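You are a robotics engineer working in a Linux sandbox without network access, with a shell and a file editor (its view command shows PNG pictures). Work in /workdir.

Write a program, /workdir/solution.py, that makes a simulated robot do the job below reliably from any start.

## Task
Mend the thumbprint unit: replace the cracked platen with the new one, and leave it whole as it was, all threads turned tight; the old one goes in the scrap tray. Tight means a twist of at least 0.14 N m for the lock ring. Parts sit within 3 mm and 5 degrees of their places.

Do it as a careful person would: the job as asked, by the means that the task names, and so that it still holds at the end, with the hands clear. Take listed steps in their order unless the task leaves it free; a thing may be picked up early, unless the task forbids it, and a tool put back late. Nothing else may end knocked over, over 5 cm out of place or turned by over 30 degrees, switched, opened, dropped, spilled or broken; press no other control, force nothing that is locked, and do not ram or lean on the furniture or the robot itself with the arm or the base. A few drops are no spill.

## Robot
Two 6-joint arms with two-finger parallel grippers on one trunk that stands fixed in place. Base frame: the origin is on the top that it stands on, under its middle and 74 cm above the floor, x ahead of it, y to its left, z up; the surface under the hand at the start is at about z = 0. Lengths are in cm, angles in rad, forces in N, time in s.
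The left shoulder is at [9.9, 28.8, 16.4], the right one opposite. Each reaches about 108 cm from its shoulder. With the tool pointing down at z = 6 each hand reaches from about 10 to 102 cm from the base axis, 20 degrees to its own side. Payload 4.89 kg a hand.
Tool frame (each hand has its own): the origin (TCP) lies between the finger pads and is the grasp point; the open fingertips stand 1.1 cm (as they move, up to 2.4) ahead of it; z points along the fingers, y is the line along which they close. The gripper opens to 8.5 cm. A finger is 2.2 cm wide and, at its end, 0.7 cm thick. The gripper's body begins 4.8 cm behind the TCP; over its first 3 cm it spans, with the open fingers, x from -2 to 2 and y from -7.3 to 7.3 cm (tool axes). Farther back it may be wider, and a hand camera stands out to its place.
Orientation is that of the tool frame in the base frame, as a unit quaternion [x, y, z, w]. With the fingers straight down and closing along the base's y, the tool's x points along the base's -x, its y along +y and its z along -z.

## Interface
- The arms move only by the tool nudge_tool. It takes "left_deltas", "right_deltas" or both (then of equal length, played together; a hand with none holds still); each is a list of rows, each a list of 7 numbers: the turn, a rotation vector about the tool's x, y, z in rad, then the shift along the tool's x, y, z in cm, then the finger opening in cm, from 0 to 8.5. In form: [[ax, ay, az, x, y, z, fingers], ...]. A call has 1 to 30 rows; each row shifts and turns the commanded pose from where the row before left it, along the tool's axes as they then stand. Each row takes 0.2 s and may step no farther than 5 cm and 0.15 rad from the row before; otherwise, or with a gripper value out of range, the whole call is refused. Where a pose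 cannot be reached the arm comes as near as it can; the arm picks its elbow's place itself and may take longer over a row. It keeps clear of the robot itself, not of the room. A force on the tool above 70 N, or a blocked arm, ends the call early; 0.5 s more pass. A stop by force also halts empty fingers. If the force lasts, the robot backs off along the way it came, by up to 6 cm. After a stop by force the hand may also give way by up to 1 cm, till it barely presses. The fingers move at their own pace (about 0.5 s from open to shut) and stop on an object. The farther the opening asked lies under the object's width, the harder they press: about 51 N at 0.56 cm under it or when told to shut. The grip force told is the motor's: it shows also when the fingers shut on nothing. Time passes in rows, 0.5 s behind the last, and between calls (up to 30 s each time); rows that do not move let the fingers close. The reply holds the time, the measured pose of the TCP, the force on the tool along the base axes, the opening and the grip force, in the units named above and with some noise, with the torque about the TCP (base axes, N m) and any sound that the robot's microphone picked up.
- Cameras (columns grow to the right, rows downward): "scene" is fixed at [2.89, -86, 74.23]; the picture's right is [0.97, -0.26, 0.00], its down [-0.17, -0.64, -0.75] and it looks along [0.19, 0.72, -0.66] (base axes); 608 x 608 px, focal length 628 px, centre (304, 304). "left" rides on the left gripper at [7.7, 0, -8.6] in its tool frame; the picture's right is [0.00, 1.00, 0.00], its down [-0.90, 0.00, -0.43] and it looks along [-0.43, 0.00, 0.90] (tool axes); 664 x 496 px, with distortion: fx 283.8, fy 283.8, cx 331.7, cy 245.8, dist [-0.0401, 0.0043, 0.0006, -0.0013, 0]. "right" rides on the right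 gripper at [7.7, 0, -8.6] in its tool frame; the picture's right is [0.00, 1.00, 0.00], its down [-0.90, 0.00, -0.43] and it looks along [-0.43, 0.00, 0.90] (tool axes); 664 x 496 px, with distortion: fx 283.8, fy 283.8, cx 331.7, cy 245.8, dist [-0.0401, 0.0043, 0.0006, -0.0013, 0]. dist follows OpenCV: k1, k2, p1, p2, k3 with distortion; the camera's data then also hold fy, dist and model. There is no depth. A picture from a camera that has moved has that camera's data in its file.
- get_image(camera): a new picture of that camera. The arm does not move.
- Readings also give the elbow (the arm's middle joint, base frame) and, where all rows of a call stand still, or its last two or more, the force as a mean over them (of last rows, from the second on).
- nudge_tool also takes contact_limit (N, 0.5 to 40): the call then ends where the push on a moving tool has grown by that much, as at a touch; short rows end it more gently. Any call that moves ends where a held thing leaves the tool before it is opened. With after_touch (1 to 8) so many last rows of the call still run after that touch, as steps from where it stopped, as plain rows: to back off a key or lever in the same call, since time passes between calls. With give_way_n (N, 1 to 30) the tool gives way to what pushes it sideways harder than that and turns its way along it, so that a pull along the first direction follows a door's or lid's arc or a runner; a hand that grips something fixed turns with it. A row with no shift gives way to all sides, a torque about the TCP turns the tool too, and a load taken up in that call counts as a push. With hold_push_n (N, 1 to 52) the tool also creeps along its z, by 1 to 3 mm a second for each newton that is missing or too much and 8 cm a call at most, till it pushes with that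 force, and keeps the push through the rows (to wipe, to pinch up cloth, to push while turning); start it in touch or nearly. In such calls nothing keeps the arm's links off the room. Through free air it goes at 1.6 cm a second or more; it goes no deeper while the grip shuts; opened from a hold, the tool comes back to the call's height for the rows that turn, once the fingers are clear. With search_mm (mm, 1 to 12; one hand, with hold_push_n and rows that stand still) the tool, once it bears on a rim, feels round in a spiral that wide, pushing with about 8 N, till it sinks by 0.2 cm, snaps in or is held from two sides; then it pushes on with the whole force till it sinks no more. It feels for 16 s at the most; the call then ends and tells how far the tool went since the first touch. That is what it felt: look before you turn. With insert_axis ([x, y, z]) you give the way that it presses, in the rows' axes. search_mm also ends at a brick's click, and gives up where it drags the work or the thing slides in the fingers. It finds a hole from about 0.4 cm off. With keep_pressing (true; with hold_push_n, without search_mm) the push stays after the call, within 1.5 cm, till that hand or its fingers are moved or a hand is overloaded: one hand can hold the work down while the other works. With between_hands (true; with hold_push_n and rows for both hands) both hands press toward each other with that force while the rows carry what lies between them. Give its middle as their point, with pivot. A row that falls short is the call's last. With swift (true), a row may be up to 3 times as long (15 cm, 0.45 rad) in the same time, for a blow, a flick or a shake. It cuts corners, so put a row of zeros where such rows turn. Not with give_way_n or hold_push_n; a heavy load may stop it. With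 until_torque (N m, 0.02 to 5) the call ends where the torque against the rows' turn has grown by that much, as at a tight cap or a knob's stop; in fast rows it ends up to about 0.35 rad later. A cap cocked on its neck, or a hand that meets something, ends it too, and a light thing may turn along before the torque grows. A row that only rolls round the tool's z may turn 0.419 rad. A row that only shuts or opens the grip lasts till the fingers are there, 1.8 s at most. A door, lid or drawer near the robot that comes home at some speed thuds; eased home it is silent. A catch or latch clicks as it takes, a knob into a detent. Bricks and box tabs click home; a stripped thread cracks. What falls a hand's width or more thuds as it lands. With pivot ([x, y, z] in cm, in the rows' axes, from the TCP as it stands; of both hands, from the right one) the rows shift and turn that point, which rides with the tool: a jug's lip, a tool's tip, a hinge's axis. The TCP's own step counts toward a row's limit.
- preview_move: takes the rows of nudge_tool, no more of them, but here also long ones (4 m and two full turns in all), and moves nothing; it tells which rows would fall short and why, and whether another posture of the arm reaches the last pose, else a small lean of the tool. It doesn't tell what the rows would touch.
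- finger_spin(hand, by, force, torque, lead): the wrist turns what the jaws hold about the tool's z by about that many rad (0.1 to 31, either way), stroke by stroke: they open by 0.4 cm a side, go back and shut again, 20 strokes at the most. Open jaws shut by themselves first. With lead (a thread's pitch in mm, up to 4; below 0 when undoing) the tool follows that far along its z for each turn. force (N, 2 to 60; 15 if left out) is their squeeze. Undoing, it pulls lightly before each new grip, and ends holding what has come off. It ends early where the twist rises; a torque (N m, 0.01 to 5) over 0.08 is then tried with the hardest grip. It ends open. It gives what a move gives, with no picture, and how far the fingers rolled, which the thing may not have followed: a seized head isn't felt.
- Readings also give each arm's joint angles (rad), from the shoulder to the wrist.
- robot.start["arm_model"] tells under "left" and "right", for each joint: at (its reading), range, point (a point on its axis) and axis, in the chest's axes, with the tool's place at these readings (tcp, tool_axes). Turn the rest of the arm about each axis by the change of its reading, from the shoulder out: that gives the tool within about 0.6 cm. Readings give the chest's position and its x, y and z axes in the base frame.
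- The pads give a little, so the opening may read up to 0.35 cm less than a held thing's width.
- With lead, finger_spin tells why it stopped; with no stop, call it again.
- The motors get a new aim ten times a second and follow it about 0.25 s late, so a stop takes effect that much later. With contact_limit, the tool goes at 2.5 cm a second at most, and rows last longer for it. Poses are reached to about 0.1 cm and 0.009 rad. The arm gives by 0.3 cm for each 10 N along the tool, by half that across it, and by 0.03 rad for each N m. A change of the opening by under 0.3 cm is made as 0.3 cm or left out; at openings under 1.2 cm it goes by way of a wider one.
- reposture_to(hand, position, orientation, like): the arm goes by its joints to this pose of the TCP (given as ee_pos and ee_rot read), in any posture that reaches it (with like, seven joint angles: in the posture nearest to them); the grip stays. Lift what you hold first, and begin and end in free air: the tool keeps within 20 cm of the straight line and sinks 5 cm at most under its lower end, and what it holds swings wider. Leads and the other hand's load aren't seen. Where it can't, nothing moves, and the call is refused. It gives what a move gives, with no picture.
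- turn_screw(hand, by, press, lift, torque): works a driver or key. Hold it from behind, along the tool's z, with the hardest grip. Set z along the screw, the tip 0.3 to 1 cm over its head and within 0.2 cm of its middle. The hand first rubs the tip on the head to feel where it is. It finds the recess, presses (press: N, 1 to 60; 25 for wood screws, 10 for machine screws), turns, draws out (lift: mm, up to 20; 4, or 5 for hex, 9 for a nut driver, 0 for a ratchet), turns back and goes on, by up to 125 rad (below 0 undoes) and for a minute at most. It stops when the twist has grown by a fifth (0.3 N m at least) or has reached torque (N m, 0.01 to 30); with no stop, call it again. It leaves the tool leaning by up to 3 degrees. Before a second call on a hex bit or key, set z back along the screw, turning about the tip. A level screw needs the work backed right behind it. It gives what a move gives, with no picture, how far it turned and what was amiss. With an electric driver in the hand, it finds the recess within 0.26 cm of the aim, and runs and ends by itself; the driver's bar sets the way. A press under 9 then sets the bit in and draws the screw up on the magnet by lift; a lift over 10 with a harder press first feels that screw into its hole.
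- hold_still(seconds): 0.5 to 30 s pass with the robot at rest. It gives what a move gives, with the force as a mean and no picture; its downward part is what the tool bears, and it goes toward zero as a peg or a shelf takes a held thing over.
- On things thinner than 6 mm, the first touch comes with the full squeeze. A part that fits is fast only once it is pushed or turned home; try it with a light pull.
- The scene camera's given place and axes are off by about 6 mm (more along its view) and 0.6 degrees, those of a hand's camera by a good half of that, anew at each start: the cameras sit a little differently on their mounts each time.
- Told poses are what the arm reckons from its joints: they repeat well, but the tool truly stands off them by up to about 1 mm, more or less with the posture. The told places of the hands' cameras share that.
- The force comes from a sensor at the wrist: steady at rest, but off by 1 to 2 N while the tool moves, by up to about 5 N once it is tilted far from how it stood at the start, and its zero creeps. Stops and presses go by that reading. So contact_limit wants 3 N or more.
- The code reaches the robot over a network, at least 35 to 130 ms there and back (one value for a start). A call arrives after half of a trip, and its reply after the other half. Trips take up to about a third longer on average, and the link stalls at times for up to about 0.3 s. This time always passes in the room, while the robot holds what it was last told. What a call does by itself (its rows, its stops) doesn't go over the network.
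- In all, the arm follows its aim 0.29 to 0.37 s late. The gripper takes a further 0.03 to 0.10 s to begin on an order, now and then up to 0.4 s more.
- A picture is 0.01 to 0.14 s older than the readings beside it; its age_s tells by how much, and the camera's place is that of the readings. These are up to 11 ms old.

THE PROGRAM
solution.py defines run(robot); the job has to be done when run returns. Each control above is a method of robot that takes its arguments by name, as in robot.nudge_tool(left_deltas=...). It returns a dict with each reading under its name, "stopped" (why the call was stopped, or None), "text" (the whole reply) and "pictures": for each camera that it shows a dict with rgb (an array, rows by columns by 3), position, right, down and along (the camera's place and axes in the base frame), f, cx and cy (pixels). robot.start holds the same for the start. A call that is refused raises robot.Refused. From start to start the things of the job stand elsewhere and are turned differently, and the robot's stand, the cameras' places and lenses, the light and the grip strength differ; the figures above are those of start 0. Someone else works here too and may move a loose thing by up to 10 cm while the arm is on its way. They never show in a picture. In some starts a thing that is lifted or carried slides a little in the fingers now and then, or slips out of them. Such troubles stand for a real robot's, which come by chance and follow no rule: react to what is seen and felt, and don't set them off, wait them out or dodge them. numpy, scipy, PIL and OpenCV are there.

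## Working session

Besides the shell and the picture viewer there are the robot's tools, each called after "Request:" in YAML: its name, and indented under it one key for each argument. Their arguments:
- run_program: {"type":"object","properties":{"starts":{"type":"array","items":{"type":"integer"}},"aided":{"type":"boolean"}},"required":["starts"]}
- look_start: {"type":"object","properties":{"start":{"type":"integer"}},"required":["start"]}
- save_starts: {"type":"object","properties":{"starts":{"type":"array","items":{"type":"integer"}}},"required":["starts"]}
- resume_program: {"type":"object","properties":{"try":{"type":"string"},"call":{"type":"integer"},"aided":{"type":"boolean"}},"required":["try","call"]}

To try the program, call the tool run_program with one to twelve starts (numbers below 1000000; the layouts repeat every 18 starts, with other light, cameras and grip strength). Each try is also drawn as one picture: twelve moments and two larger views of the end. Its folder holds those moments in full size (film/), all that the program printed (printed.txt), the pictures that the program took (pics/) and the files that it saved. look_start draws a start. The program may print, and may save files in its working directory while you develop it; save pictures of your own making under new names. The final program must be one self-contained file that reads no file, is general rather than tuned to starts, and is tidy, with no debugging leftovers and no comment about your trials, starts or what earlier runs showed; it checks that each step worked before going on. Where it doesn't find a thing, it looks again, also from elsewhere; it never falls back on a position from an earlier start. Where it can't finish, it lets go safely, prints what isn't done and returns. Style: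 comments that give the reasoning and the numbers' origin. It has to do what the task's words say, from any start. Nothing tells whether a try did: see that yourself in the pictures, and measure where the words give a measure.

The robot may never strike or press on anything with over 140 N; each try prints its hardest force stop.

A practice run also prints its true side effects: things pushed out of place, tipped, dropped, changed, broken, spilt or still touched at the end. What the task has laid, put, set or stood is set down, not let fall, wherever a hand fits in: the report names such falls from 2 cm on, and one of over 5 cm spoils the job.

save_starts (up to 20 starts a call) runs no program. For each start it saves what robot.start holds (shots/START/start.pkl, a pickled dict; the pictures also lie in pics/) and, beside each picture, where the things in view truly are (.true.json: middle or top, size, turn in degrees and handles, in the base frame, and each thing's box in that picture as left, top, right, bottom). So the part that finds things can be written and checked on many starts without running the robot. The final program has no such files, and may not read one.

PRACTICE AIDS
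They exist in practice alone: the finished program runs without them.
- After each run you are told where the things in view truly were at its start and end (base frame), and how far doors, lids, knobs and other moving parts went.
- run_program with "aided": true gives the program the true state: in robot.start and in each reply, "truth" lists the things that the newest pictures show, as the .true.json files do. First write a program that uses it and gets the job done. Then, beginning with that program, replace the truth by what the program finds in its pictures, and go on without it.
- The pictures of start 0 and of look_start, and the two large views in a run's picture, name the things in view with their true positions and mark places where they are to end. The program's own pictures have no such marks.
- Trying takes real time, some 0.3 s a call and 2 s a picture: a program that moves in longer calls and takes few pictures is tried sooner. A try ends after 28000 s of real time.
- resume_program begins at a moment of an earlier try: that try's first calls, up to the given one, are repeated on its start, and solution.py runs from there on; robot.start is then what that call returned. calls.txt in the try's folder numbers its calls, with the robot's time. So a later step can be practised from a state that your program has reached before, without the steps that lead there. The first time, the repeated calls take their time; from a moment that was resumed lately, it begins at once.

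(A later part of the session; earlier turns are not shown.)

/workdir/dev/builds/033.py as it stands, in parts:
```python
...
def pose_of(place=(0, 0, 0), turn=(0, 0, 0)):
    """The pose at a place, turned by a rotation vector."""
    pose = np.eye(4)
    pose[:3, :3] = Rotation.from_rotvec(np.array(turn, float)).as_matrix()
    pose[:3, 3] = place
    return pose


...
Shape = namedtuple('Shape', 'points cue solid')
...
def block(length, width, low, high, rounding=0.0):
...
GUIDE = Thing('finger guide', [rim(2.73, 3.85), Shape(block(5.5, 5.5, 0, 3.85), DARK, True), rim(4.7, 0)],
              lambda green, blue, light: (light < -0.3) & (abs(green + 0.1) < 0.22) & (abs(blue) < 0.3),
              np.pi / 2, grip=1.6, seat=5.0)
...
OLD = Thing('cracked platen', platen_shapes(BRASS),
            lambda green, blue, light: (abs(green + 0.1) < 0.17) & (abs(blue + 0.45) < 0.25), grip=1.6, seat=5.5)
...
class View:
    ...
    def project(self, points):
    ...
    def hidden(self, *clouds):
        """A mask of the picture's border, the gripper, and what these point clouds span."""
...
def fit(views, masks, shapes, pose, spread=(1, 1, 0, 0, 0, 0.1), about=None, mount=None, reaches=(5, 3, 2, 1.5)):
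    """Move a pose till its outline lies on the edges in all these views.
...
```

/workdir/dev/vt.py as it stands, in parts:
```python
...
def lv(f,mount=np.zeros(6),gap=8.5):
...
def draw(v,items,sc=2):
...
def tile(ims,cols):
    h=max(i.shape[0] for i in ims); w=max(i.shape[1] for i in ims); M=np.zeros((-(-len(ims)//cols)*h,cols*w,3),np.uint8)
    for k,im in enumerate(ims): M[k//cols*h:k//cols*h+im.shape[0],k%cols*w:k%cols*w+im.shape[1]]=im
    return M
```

```bash
cd /workdir && cat > dev/t12.py <<'EOF'
exec(open('/workdir/dev/vt.py').read())
def crop(v, p, h=55, sc=3):
    u = v.project(np.array(p, float)).astype(int); im = np.pad(v.p['rgb'], ((h, h), (h, h), (0, 0)))
    u = np.clip(u, 0, [663, 495]); m = np.pad(OLD.colour(*v.tints), h)
    a = im[u[1]:u[1] + 2 * h, u[0]:u[0] + 2 * h][..., ::-1]; b = a.copy(); b[m[u[1]:u[1] + 2 * h, u[0]:u[0] + 2 * h]] = (255, 0, 255)
    return cv2.resize(np.vstack([a, b]), None, fx=2, fy=2, interpolation=cv2.INTER_CUBIC)
ims = []
for run, ns, p in (('033_start114', (77, 78, 79, 81), (40.4, 5.1, 1.6)), ('033_start118', (38, 39, 40), (20.6, -12.9, 2)), ('033_start113', (82, 83, 84), (9, 20.55, 1.6))):
    for n in ns: ims.append(crop(lv(f'runs/{run}/v{n:03d}.pkl', None), p))
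cv2.imwrite('pics/a.png', tile(ims, 5))
EOF
python3 dev/t12.py; grep -h 'old[-0-9.,]*/t' runs/033_start1{23,22,20}/log.txt | grep -o 'old[-0-9.,]*/t[0-9]*' | uniq -c | sort -rn | head; grep -v 'SHORT' runs/033_start122/log.txt | sed -n '/STEP lay/,/STEP put in the new/p' | cut -c1-200 | head -70
```

```text
     88 old32.3,23.7,0.0/t90
     40 old25.0,5.2,0.1/t90
     32 old21.7,29.3,-0.2/t90
     22 old14.0,15.0,-0.4/t90
     19 old38.1,12.1,-0.6/t90
     16 old31.2,14.3,-0.6/t90
     16 old29.0,13.0,-0.6/t90
     12 old31.1,14.2,-0.6/t90
     11 old22.7,7.6,-0.2/t90
     10 old29.2,13.5,-0.5/t90
 281.8 c207 STEP lay the cracked platen in the tray
 289.0 c212 chose 27 0.19 [21.62 13.91 22.  ] -0.64 0.0
 292.6 c216   v031 l [21.54 13.88 21.95] -0.64 unit14.7,-9.0,0.0/y-95 plat27.7,-9.3,0.0 seal29.9,-0.1,0.0 ring-2.0,-13.9,0.0 guid27.9,-18.9,0.0/y-95 old22.6,13.1,18.7/t91 tray22.0,14.0,0.0
 292.6 c216 find scrap tray [21.64 14.2 ] 90.13 0.91
 292.6 c217 chose 404 8.0 [20.56 14.94  3.1 ] -0.64 0.01
 294.3 c218 INJECT drop cracked platen [21.45 14.08 20.21] 292269
 294.3 c219    SOUND heard thud [0.7, 0.6, -0.6] [0.0, -0.5, 0.9]
 297.3 c220 TROUBLE the cracked platen slipped out of the fingers
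 302.8 c224 chose 27 0.18 [14.69 -8.91 22.  ] 0.91 0.0
 309.1 c229   v032 r [14.77 -8.93 21.96] 0.91 unit14.7,-9.0,0.0/y-95 plat27.7,-9.3,0.0 seal29.9,-0.1,0.0 ring-2.0,-13.9,0.0 guid27.9,-18.9,0.0/y-95 old18.7,15.6,0.4 tray22.0,14.0,0.0
 309.1 c229 find unit [14.68 -8.9 ] 85.03 0.89
 309.1 c230 chose 27 0.43 [21.24 14.29 20.  ] -1.22 0.0
 315.1 c234   v033 r [21.27 14.32 19.9 ] -1.23 unit14.7,-9.0,0.0/y-95 plat27.7,-9.3,0.0 seal29.9,-0.1,0.0 ring-2.0,-13.9,0.0 guid27.9,-18.9,0.0/y-95 old18.7,15.6,0.4 tray22.0,14.0,0.0
 315.1 c235 chose 27 0.3 [21.24 14.29 20.  ] 0.28 0.0
 319.6 c239   v034 r [21.26 14.31 20.04] 0.27 unit14.7,-9.0,0.0/y-95 plat27.7,-9.3,0.0 seal29.9,-0.1,0.0 ring-2.0,-13.9,0.0 guid27.9,-18.9,0.0/y-95 old18.7,15.6,0.4 tray22.0,14.0,0.0
 319.6 c240 chose 27 0.32 [21.24 14.29 20.  ] 1.88 0.0
 324.4 c244   v035 r [21.24 14.31 20.02] 1.88 unit14.7,-9.0,0.0/y-95 plat27.7,-9.3,0.0 seal29.9,-0.1,0.0 ring-2.0,-13.9,0.0 guid27.9,-18.9,0.0/y-95 old18.7,15.6,0.4 tray22.0,14.0,0.0
 324.4 c245 chose 27 0.3 [21.24 14.29 20.  ] 3.38 0.0
 328.9 c249   v036 r [21.28 14.34 20.05] 3.38 unit14.7,-9.0,0.0/y-95 plat27.7,-9.3,0.0 seal29.9,-0.1,0.0 ring-2.0,-13.9,0.0 guid27.9,-18.9,0.0/y-95 old18.7,15.6,0.4 tray22.0,14.0,0.0
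 328.9 c253 chose 27 5.71 [17.16 11.32 13.  ] -1.17 0.0
 339.1 c258   v037 r [17.13 11.29 13.14] -1.17 unit14.7,-9.0,0.0/y-95 plat27.7,-9.3,0.0 seal29.9,-0.1,0.0 ring-2.0,-13.9,0.0 guid27.9,-18.9,0.0/y-95 old18.7,15.6,0.4 tray22.0,14.0,0.0
 339.1 c261 chose 27 5.1 [14.91  6.35 13.  ] 0.33 0.0
 343.9 c265   v038 r [14.91  6.4  13.04] 0.32 unit14.7,-9.0,0.0/y-95 plat27.7,-9.3,0.0 seal29.9,-0.1,0.0 ring-2.0,-13.9,0.0 guid27.9,-18.9,0.0/y-95 old18.7,15.6,0.4 tray22.0,14.0,0.0
 343.9 c266 chose 27 0.32 [20.1  11.88 13.  ] 1.93 0.0
 348.7 c270   v039 r [20.15 11.91 13.  ] 1.93 unit14.7,-9.0,0.0/y-95 plat27.7,-9.3,0.0 seal29.9,-0.1,0.0 ring-2.0,-13.9,0.0 guid27.9,-18.9,0.0/y-95 old18.7,15.6,0.4 tray22.0,14.0,0.0
 348.7 c271 chose 27 0.3 [22.54 16.76 13.  ] 3.43 0.0
 353.2 c275   v040 r [22.54 16.71 13.  ] 3.42 unit14.7,-9.0,0.0/y-95 plat27.7,-9.3,0.0 seal29.9,-0.1,0.0 ring-2.0,-13.9,0.0 guid27.9,-18.9,0.0/y-95 old18.7,15.6,0.4 tray22.0,14.0,0.0
 353.2 c275 measured cracked platen [18.68 15.58  3.28] [18.91 15.6   0.67] 5.13 1.25
 353.2 c280 chose 12 25.36 [18.62 15.69  4.06] 1.27 0.09
 362.6 c284   v041 r [18.62 15.71  7.91] 1.27 unit14.7,-9.0,0.0/y-95 plat27.7,-9.3,0.0 seal29.9,-0.1,0.0 ring-2.0,-13.9,0.0 guid27.9,-18.9,0.0/y-95 old18.7,15.6,0.4 tray22.0,14.0,0.0
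 362.6 c284 see cracked platen [18.86 15.53] 28.81 1.25 [0.49, 0.51]
 376.9 c291 closed cracked platen 3.12 [-0.3  0.   0.2]
 376.9 c292   v042 r [18.59 15.75  4.08] 1.28 unit14.7,-9.0,0.0/y-95 plat27.7,-9.3,0.0 seal29.9,-0.1,0.0 ring-2.0,-13.9,0.0 guid27.9,-18.9,0.0/y-95 old18.9,15.5,0.4 tray21.5,12.6,0.0
 376.9 c292 held cracked platen [ 0.03 -0.07  0.  ] 0.43
 378.6 c293 pull 0.01 [-0.1  0.3 -1.2]
 378.6 c293 pull 0.01 [-0.1  0.3 -1.2]
 380.3 c294 INJECT drop cracked platen [18.57 15.62 13.73] 292269
 380.3 c295    SOUND heard thud, thud [0.6, 1.0, -0.6] [0.0, -0.8, 0.1]
 383.4 c296 TROUBLE the cracked platen slipped out of the fingers
 384.9 c298 chose 27 0.07 [14.68 -8.9  22.  ] 0.92 0.0
 393.0 c304   v043 r [14.73 -8.88 22.07] 0.91 unit14.7,-9.0,0.0/y-95 plat27.7,-9.3,0.0 seal29.9,-0.1,0.0 ring-2.0,-13.9,0.0 guid27.9,-18.9,0.0/y-95 old21.1,8.1,0.0/t90 tray21.0,12.8,0.0
 393.0 c304 find unit [14.7  -8.92] 85.06 0.89
 393.0 c305 chose 27 0.42 [18.9  15.35 20.  ] -1.18 0.0
 398.8 c309   v044 r [18.84 15.34 19.99] -1.17 unit14.7,-9.0,0.0/y-95 plat27.7,-9.3,0.0 seal29.9,-0.1,0.0 ring-2.0,-13.9,0.0 guid27.9,-18.9,0.0/y-95 old21.1,8.1,0.0/t90 tray21.0,12.8,0.0
 398.8 c311 chose 27 3.5 [18.9  15.35 28.  ] 0.32 0.0
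 403.5 c315   v045 r [18.89 15.44 27.99] 0.32 unit14.7,-9.0,0.0/y-95 plat27.7,-9.3,0.0 seal29.9,-0.1,0.0 ring-2.0,-13.9,0.0 guid27.9,-18.9,0.0/y-95 old21.1,8.1,0.0/t90 tray21.0,12.8,0.0
 403.5 c316 chose 27 0.32 [18.9  15.35 20.  ] 1.92 0.0
 408.2 c320   v046 r [18.91 15.27 20.  ] 1.92 unit14.7,-9.0,0.0/y-95 plat27.7,-9.3,0.0 ring-2.0,-13.9,0.0 guid27.9,-18.9,0.0/y-95 old21.1,8.1,0.0/t90 tray21.0,12.8,0.0
 408.2 c322 chose 27 3.5 [18.9  15.35 28.  ] 3.42 0.0
 412.9 c326   v047 r [18.92 15.35 28.02] 3.42 unit14.7,-9.0,0.0/y-95 plat27.7,-9.3,0.0 seal29.9,-0.1,0.0 ring-2.0,-13.9,0.0 guid27.9,-18.9,0.0/y-95 old21.1,8.1,0.0/t90 tray21.0,12.8,0.0
 412.9 c327 chose 27 0.94 [20.96 12.19 13.  ] -1.29 0.0
 422.9 c332   v048 r [21.01 12.22 13.02] -1.29 unit14.7,-9.0,0.0/y-95 plat27.7,-9.3,0.0 seal29.9,-0.1,0.0 ring-2.0,-13.9,0.0 guid27.9,-18.9,0.0/y-95 old21.1,8.1,0.0/t90 tray21.0,12.8,0.0
 422.9 c333 chose 27 0.3 [18.14  7.52 13.  ] 0.21 0.0
 427.4 c337   v049 r [18.16  7.52 13.  ] 0.21 unit14.7,-9.0,0.0/y-95 plat27.7,-9.3,0.0 seal29.9,-0.1,0.0 ring-2.0,-13.9,0.0 guid27.9,-18.9,0.0/y-95 old21.1,8.1,0.0/t90 tray21.0,12.8,0.0
 427.4 c338 chose 27 0.32 [23.    4.45 13.  ] 1.81 0.0
 432.1 c342   v050 r [22.98  4.45 12.99] 1.81 unit14.7,-9.0,0.0/y-95 plat27.7,-9.3,0.0 seal29.9,-0.1,0.0 ring-2.0,-13.9,0.0 guid27.9,-18.9,0.0/y-95 old21.1,8.1,0.0/t90 tray21.0,12.8,0.0
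 432.1 c343 chose 27 0.3 [26.  9. 13.] 3.31 0.0
 436.7 c347   v051 r [26.04  9.03 13.03] 3.31 unit14.7,-9.0,0.0/y-95 plat27.7,-9.3,0.0 seal29.9,-0.1,0.0 ring-2.0,-13.9,0.0 guid27.9,-18.9,0.0/y-95 old21.1,8.1,0.0/t90 tray21.0,12.8,0.0
 436.7 c347 measured cracked platen [22.07  8.04  2.69] [19.59  8.17  1.82] 88.36 1.17
 436.7 c348 chose 9 17.04 [20.74  8.15  3.61] 3.13 0.25
 443.8 c352   v052 r [20.76  8.14  7.24] 3.12 unit14.7,-9.0,0.0/y-95 plat27.7,-9.3,0.0 seal29.9,-0.1,0.0 ring-2.0,-13.9,0.0 guid27.9,-18.9,0.0/y-95 old21.1,8.1,0.0/t90 tray21.0,12.8,0.0
 443.8 c352 see cracked platen [19.63  8.18] 84.75 1.06 [0.36, 0.34]
 458.1 c359 closed cracked platen 3.08 [-0.2 -0.6 -0.4]
 458.1 c360   v053 r [20.76  8.14  3.63] 3.1 unit14.7,-9.0,0.0/y-95 plat27.7,-9.3,0.0 seal29.9,-0.1,0.0 ring-2.0,-13.9,0.0 guid27.9,-18.9,0.0/y-95 old21.2,8.3,0.0/t90 tray19.6,13.1,0.0
 458.1 c360 held cracked platen [ 0.05 -0.16 -0.  ] 103.17
 459.8 c361 pull 0.01 [ 0.3 -0.1 -2.1]
 459.8 c361 pull 0.01 [ 0.3 -0.1 -2.1]
 464.2 c363 chose 27 0.41 [21.64 14.2  22.  ] 1.07 0.0
 469.8 c367   v054 r [21.72 14.24 22.  ] 1.07 unit14.7,-9.0,0.0/y-95 plat27.7,-9.3,0.0 seal29.9,-0.1,0.0 ring-2.0,-13.9,0.0 guid27.9,-18.9,0.0/y-95 old21.9,14.2,17.9/t105 tray26.9,13.5,17.2/t15
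 469.8 c368 chose 27 0.0 [21.64 14.2  22.  ] 1.07 0.0
```

View /workdir/pics/a.png

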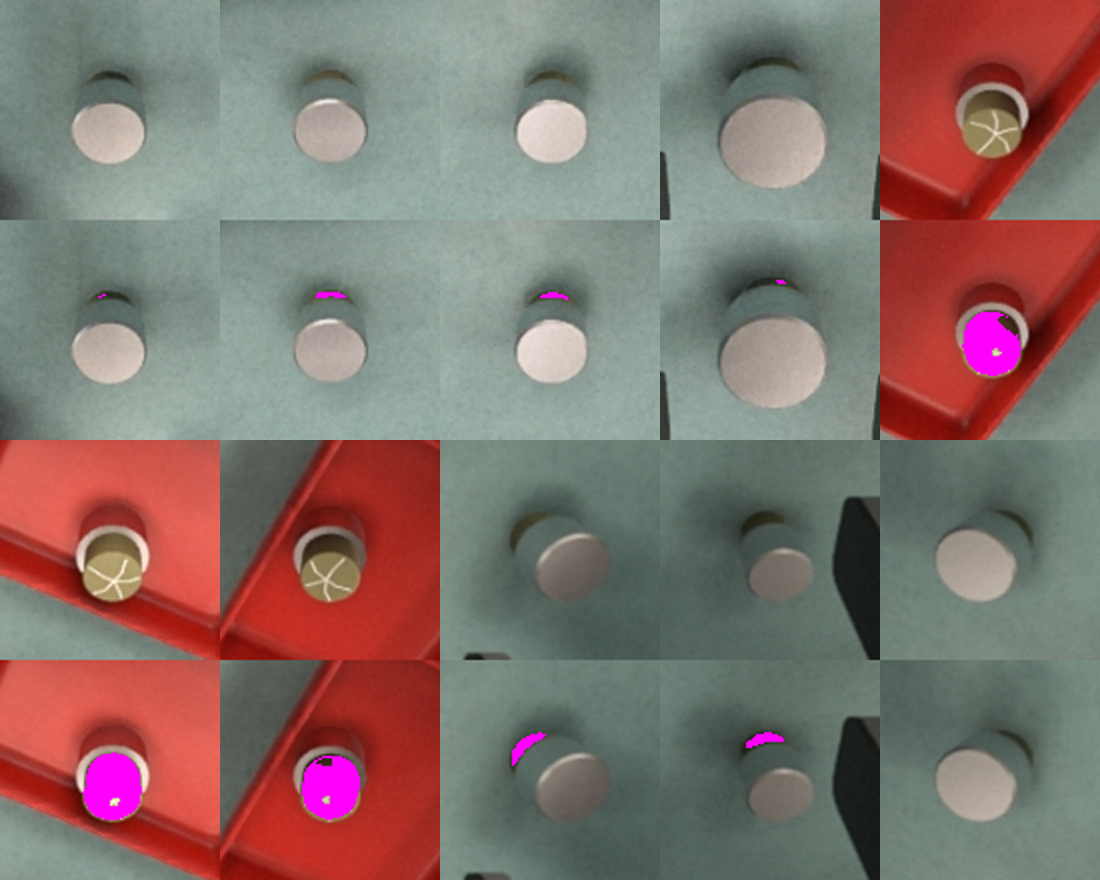

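```bash
cd /workdir && grep -v 'SHORT\|chose' runs/033_start119/log.txt | sed -n '/INJECT drop finger/,/STEP undo/p' | grep -A1 -B1 'measured\|INJECT\|closed\|set \|see ' | sed 's/plat[-0-9.,]* //; s/seal[-0-9.,]* //; s/ring[-0-9.,]* //; s/old[-0-9.,]* //; s/tray[-0-9.,]*//' | cut -c1-160 | head -70; grep -v 'SHORT\|chose\|pressed' runs/033_start119/log.txt | sed -n '/STEP put in the finger/,$p' | sed 's/plat[-0-9.,]* //; s/seal[-0-9.,]* //; s/ring[-0-9.,]* //; s/old[-0-9.,]* //; s/tray[-0-9.,]*//' | head -22 | cut -c1-160
```

```text
  85.8 c74 INJECT drop finger guide [ 31.83 -15.19  13.57] 164944
  89.2 c76 TROUBLE the finger guide slipped out of the fingers
--
 145.2 c125   v023 r [ 34.33 -16.74  12.92] 2.75 
 145.2 c125 measured finger guide [ 31.29 -15.67  -0.33] [ 32.13 -18.1   -0.79] 38.99 0.55
 171.6 c131   v024 r [32.68 -9.47 15.88] -1.81 
--
 185.9 c146   v027 r [ 35.44 -14.69  15.93] 2.79 
 185.9 c146 measured finger guide [ 31.74 -13.34   6.92] [ 29.85 -13.3    5.83] 91.15 0.45
 214.0 c152   v028 r [ 67.59 -10.64  13.29] -2.07 
--
 229.9 c168   v031 r [ 68.91 -16.46  13.25] 2.53 
 229.9 c168 measured finger guide [ 65.67 -14.17   4.19] [ 66.44 -12.71   3.8 ] 41.54 0.24
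 262.3 c176   v032 r [ 35.92 -17.95  30.03] -1.98 
--
 301.1 c212   v039 r [ 34.96 -17.77  16.12] 2.72 
 301.1 c212 measured finger guide [ 31.07 -15.05   5.32] [ 33.85 -14.22   4.6 ] 90.85 0.46
 327.3 c218   v040 r [ 14.   -18.1   30.13] -1.6 
--
 366.6 c254   v047 r [ 36.12 -12.9   12.97] 2.82 
 366.6 c254 measured finger guide [ 32.3  -11.62   3.55] [ 33.64 -13.51   1.68] 63.08 0.44
 393.2 c260   v048 r [22.09  0.01 30.11] -1.4 
--
 433.2 c296   v055 r [ 34.71 -16.29  14.03] 2.76 
 433.2 c296 measured finger guide [ 31.44 -13.59   3.25] [ 29.56 -15.29   3.57] 94.08 0.45
 459.6 c303   v056 r [23.46 18.05 21.06] -1.28 
--
 473.9 c318   v059 r [28.59 14.95 13.02] 3.33 
 473.9 c318 measured finger guide [24.65 14.18  1.24] [25.17 12.68  0.65] 91.03 0.39
 500.9 c324   v060 r [36.01 17.89 30.07] -1.39 
--
 541.5 c360   v067 r [ 34.56 -16.78  12.96] 2.76 
 541.5 c360 measured finger guide [ 31.28 -14.3    4.47] [ 31.7  -14.94   2.02] 41.05 0.45
 569.8 c366   v068 r [33.67 -9.35 13.03] -1.83 
--
 584.1 c381   v071 r [ 36.49 -14.71  13.08] 2.78 
 584.1 c381 measured finger guide [ 33.57 -15.03  -1.01] [ 34.47 -16.92  -1.42] 39.28 0.5
 612.0 c387   v072 r [33.41 -7.53 14.7 ] -1.78 
--
 626.3 c402   v075 r [ 36.37 -12.79  14.68] 2.82 
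 626.3 c402 measured finger guide [ 32.53 -11.5    5.68] [ 32.59 -11.89   3.67] 18.58 0.43
 652.3 c408   v076 r [13.99 17.98 30.06] -1.09 
--
 722.7 c477   v088 r [ 34.42 -16.55  12.96] 2.75 
 722.7 c477 measured finger guide [ 31.15 -15.64  -0.33] [ 28.79 -15.62  -1.13] 66.95 0.5
 751.0 c483   v089 r [32.74 -9.45 15.93] -1.81 
--
 765.5 c498   v092 r [ 35.49 -14.66  15.96] 2.79 
 765.5 c498 measured finger guide [ 31.74 -13.31   6.92] [ 30.02 -14.44   5.89] 90.18 0.46
 792.5 c504   v093 r [ 69.38 -10.17  13.04] -2.07 
--
 808.4 c520   v096 r [ 70.69 -16.05  12.99] 2.53 
 808.4 c520 measured finger guide [ 67.49 -13.73   3.23] [ 67.15 -15.04   1.33] 64.62 0.34
 840.7 c528   v097 r [ 35.99 -18.03  30.  ] -1.98 
--
 879.4 c564   v104 r [ 34.94 -17.76  16.28] 2.72 
 879.4 c564 measured finger guide [ 31.27 -16.14   7.32] [ 30.53 -15.73   6.34] 88.1 0.4
 906.8 c570   v105 r [ 14.08 -18.07  29.99] -1.6 
--
 947.5 c607   v112 r [ 36.02 -12.96  13.07] 2.82 
 947.5 c607 measured finger guide [ 32.3  -11.62   3.58] [33.07 -9.82  1.98] 40.94 0.42
 974.3 c613   v113 r [21.96 -0.03 30.14] -1.39 
--
1014.3 c649   v120 r [ 32.89 -11.78  19.24] 2.88 
1014.3 c649 measured finger guide [ 28.97 -10.77  10.18] [ 31.62 -10.43   8.72] 68.67 0.34
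1042.4 c656   v121 r [23.68 17.54 12.99] -1.28 
--
1058.4 c675   v124 r [28.68 14.34 13.  ] 3.32 
1058.4 c675 measured finger guide [24.76 13.66  1.3 ] [25.27 12.77  0.38] 90.37 0.39
1085.5 c681   v125 r [35.94 17.96 30.09] -1.38 
4689.8 c3455 STEP put in the finger guide
4693.8 c3460   v568 r [ 33.04 -29.91   7.83] -0.45 unit31.5,-13.4,0.0/y-69 guid33.0,-29.9,0.0/t180/y154 old38.9,74.8,-74.5/t90 
4693.8 c3460 see finger guide [ 33.04 -30.03] 154.09 1.44 [0.74, 0.74]
4705.9 c3467 closed finger guide 5.47 [ 0.4 -0.2  0.2]
4705.9 c3468   v569 r [ 32.99 -29.97   3.37] -0.45 unit31.5,-13.4,0.0/y-69 guid32.9,-29.9,0.0/t180/y154 old38.9,74.8,-74.5/t90 
4705.9 c3468 held finger guide [ 0.07 -0.   -0.  ] -0.05
4707.7 c3469 pull 0.01 [ 0.5 -0.5 -1.3]
4707.7 c3469 pull 0.01 [ 0.5 -0.5 -1.3]
4715.2 c3474   v570 r [ 31.57 -13.44  13.58] -1.21 unit31.5,-13.4,0.0/y-69 guid31.5,-13.4,10.2/t180/y111 old38.9,74.8,-74.5/t90 
4715.2 c3474 held finger guide [0. 0. 0.] -0.05
4715.2 c3474 see unit [ 31.58 -13.45] 110.64 1.97 [1.0]
4715.2 c3474 line [ 0.   -0.01 -1.11]
4719.5 c3478   v571 r [ 31.59 -13.46  12.47] -1.21 unit31.5,-13.4,0.0/y-69 guid31.5,-13.4,9.1/t180/y111 old38.9,74.8,-74.5/t90 
4719.5 c3478 held finger guide [-0.  0.  0.] -0.05
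4719.5 c3478 see unit [ 31.61 -13.45] 110.58 1.96 [1.0]
4719.5 c3478 line [0.01 0.01 0.  ]
4733.1 c3489 lowered finger guide [0. 0. 0.] [ 31.63 -13.45   8.43]
4742.7 c3497 lowered finger guide [0.07 0.   0.  ] [ 31.67 -13.45   8.45]
4753.5 c3506 lowered finger guide [0.04 0.06 0.  ] [ 31.65 -13.41   8.44]
4759.5 c3511 lowered finger guide [-0.04  0.06  0.  ] [ 31.56 -13.39   8.46]
4765.5 c3516 lowered finger guide [-0.07  0.    0.  ] [ 31.5  -13.5    8.43]
4775.2 c3524 lowered finger guide [-0.04 -0.06  0.  ] [ 31.57 -13.51   8.45]
```

```bash
cd /workdir && grep -v 'SHORT\|chose' runs/033_start119/log.txt | sed -n '/INJECT drop finger/,/STEP undo/p' | sed 's/plat[-0-9.,]* //; s/seal[-0-9.,]* //; s/ring[-0-9.,]* //; s/old[-0-9.,]* //; s/tray[-0-9.,]*//' | cut -c1-150 > /tmp/a; head -14 /tmp/a; tail -26 /tmp/a; cat > dev/t12.py <<'EOF'
exec(open('/workdir/dev/vt.py').read())
cv2.imwrite('pics/a.png', tile([lv(f'runs/033_start119/v{n:03d}.pkl', None).p['rgb'][..., ::-1] for n in (16, 17, 18, 19)], 2))
EOF
python3 dev/t12.py
```

```text
  85.8 c74 INJECT drop finger guide [ 31.83 -15.19  13.57] 164944
  89.2 c76 TROUBLE the finger guide slipped out of the fingers
 100.0 c84   v015 r [ 31.71 -13.37  22.03] 0.49 
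 100.0 c84 find unit [ 31.74 -13.34] 110.85 0.96
 106.6 c89   v016 r [ 31.83 -15.22  19.99] -1.86 
 111.3 c94   v017 r [ 31.83 -15.2   19.97] -0.36 
 116.2 c99   v018 r [ 31.83 -15.19  19.95] 1.24 
 120.9 c104   v019 r [ 31.82 -15.16  19.95] 2.73 
 130.9 c110   v020 r [ 31.72 -11.52  13.07] -1.84 
 135.6 c115   v021 r [ 26.91 -13.83  12.89] -0.35 
 140.5 c120   v022 r [ 29.45 -19.07  13.07] 1.25 
 145.2 c125   v023 r [ 34.33 -16.74  12.92] 2.75 
 145.2 c125 measured finger guide [ 31.29 -15.67  -0.33] [ 32.13 -18.1   -0.79] 38.99 0.55
 171.6 c131   v024 r [32.68 -9.47 15.88] -1.81 
1339.4 c843   v154 r [32.69 -9.42 16.03] -1.81 
1344.2 c848   v155 r [ 27.89 -12.08  15.99] -0.31 
1349.2 c853   v156 r [ 30.63 -17.1   15.84] 1.28 
1354.0 c858   v157 r [ 35.44 -14.74  15.87] 2.79 
1354.0 c858 measured finger guide [ 31.9  -14.     4.07] [ 30.5  -15.87   1.88] 25.64 0.48
1380.8 c864   v158 r [33.41 -8.26 12.95] -1.79 
1385.7 c869   v159 r [ 28.67 -10.92  12.98] -0.3 
1390.6 c874   v160 r [ 31.47 -16.01  12.92] 1.3 
1395.3 c879   v161 r [ 36.24 -13.39  13.1 ] 2.81 
1395.3 c879 measured finger guide [ 32.49 -12.13   1.95] [ 34.5  -13.34   1.77] 68.77 0.42
1422.6 c885   v162 r [ 41.77 -28.72  13.08] -2.38 
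1427.3 c890   v163 r [ 36.44 -28.4   13.  ] -0.89 
1432.2 c895   v164 r [ 35.88 -34.05  12.95] 0.72 
1436.8 c900   v165 r [ 41.31 -34.73  13.  ] 2.21 
1436.8 c900 measured finger guide [ 40.11 -30.21   3.37] [ 39.85 -30.02   0.03] 0.54 1.44
1460.1 c905   v166 r [ 39.81 -29.93   7.88] -0.45 
1460.1 c905 see finger guide [ 39.83 -30.02] 154.11 1.4 [0.69, 0.69]
1468.3 c909 closed finger guide 5.47 [-0.1 -0.3  0.2]
1468.3 c910   v167 r [ 39.8  -29.97   3.47] -0.45 unit31.6,-13.3,0.0/y-69 guid39.8,-29.9,0.0/t180/y154 
1468.3 c910 held finger guide [ 0.02 -0.01 -0.  ] -0.13
1470.1 c911 pull 0.01 [ 0.   0.3 -0.5]
1470.1 c911 pull 0.01 [ 0.   0.3 -0.5]
1478.6 c917   v168 r [ 32.97 -29.98   7.93] -0.45 unit31.6,-13.3,0.0/y-69 guid32.9,-29.9,4.4/t179/y154 
1478.6 c917 held finger guide [-0.  0.  0.] -0.13
1484.7 c918 set finger guide [ 33.05 -30.01   0.08] 0.07
1487.9 c920 STEP undo the lock ring
```

View /workdir/pics/a.png

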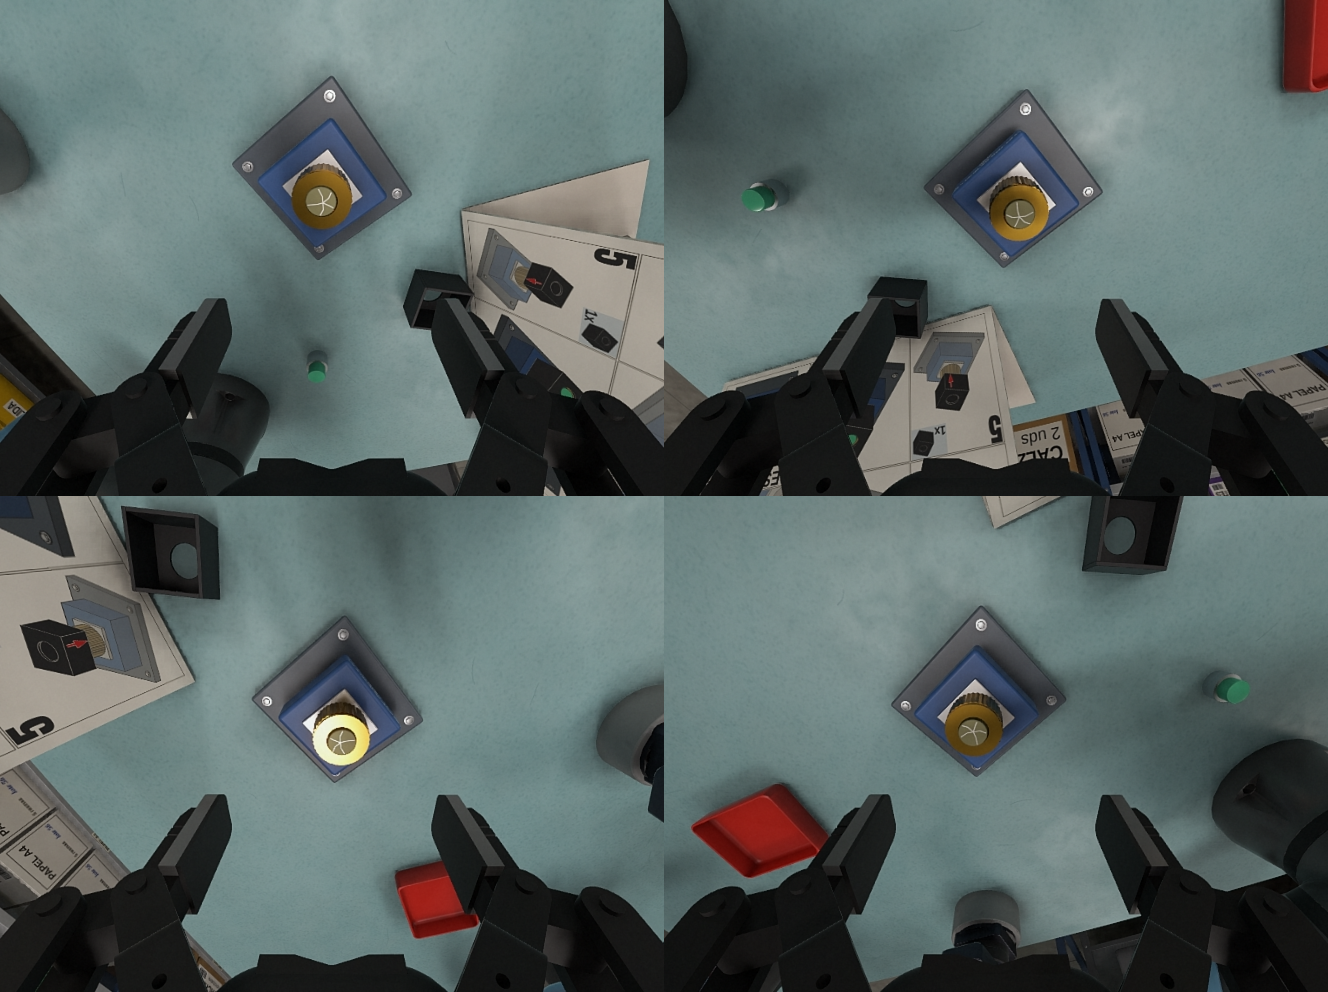

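```bash
cd /workdir && cat > dev/t12.py <<'EOF'
exec(open('/workdir/dev/vt.py').read())
vs = [lv(f'runs/033_start119/v{n:03d}.pkl', None) for n in (162, 163, 164, 165)]
ms = [v.hidden() for v in vs]
pose = pose_of((39.85, -30.0, 3.85), np.radians(154) * Z) @ pose_of(turn=np.pi * X)
pose, sh = fit(vs, ms, GUIDE.shapes[1:2], pose); print(pose[:3, 3], sh)
for w in np.arange(4.5, 5.35, 0.05):
    print(round(w, 2), round(fit(vs, ms, [Shape(block(w, w, 0, 0), None, False)], pose, (1e-3, 1e-3, 0, 0, 0, 0))[1], 2), end=' | ')
cv2.imwrite('pics/a.png', tile([draw(v, [([*GUIDE.shapes[:2], Shape(block(5, 5, 0, 0), None, False)], pose, m)], 2)[100:600, 400:950] for v, m in zip(vs, ms)], 2))
EOF
python3 dev/t12.py
```

```text
[ 39.851 -29.996   3.85 ] 0.9590361445783132
4.5 0.03 | 4.55 0.04 | 4.6 0.03 | 4.65 0.04 | 4.7 0.1 | 4.75 0.53 | 4.8 0.83 | 4.85 0.95 | 4.9 0.98 | 4.95 0.98 | 5.0 0.91 | 5.05 0.7 | 5.1 0.37 | 5.15 0.03 | 5.2 0.0 | 5.25 0.1 | 5.3 0.34 | 
```

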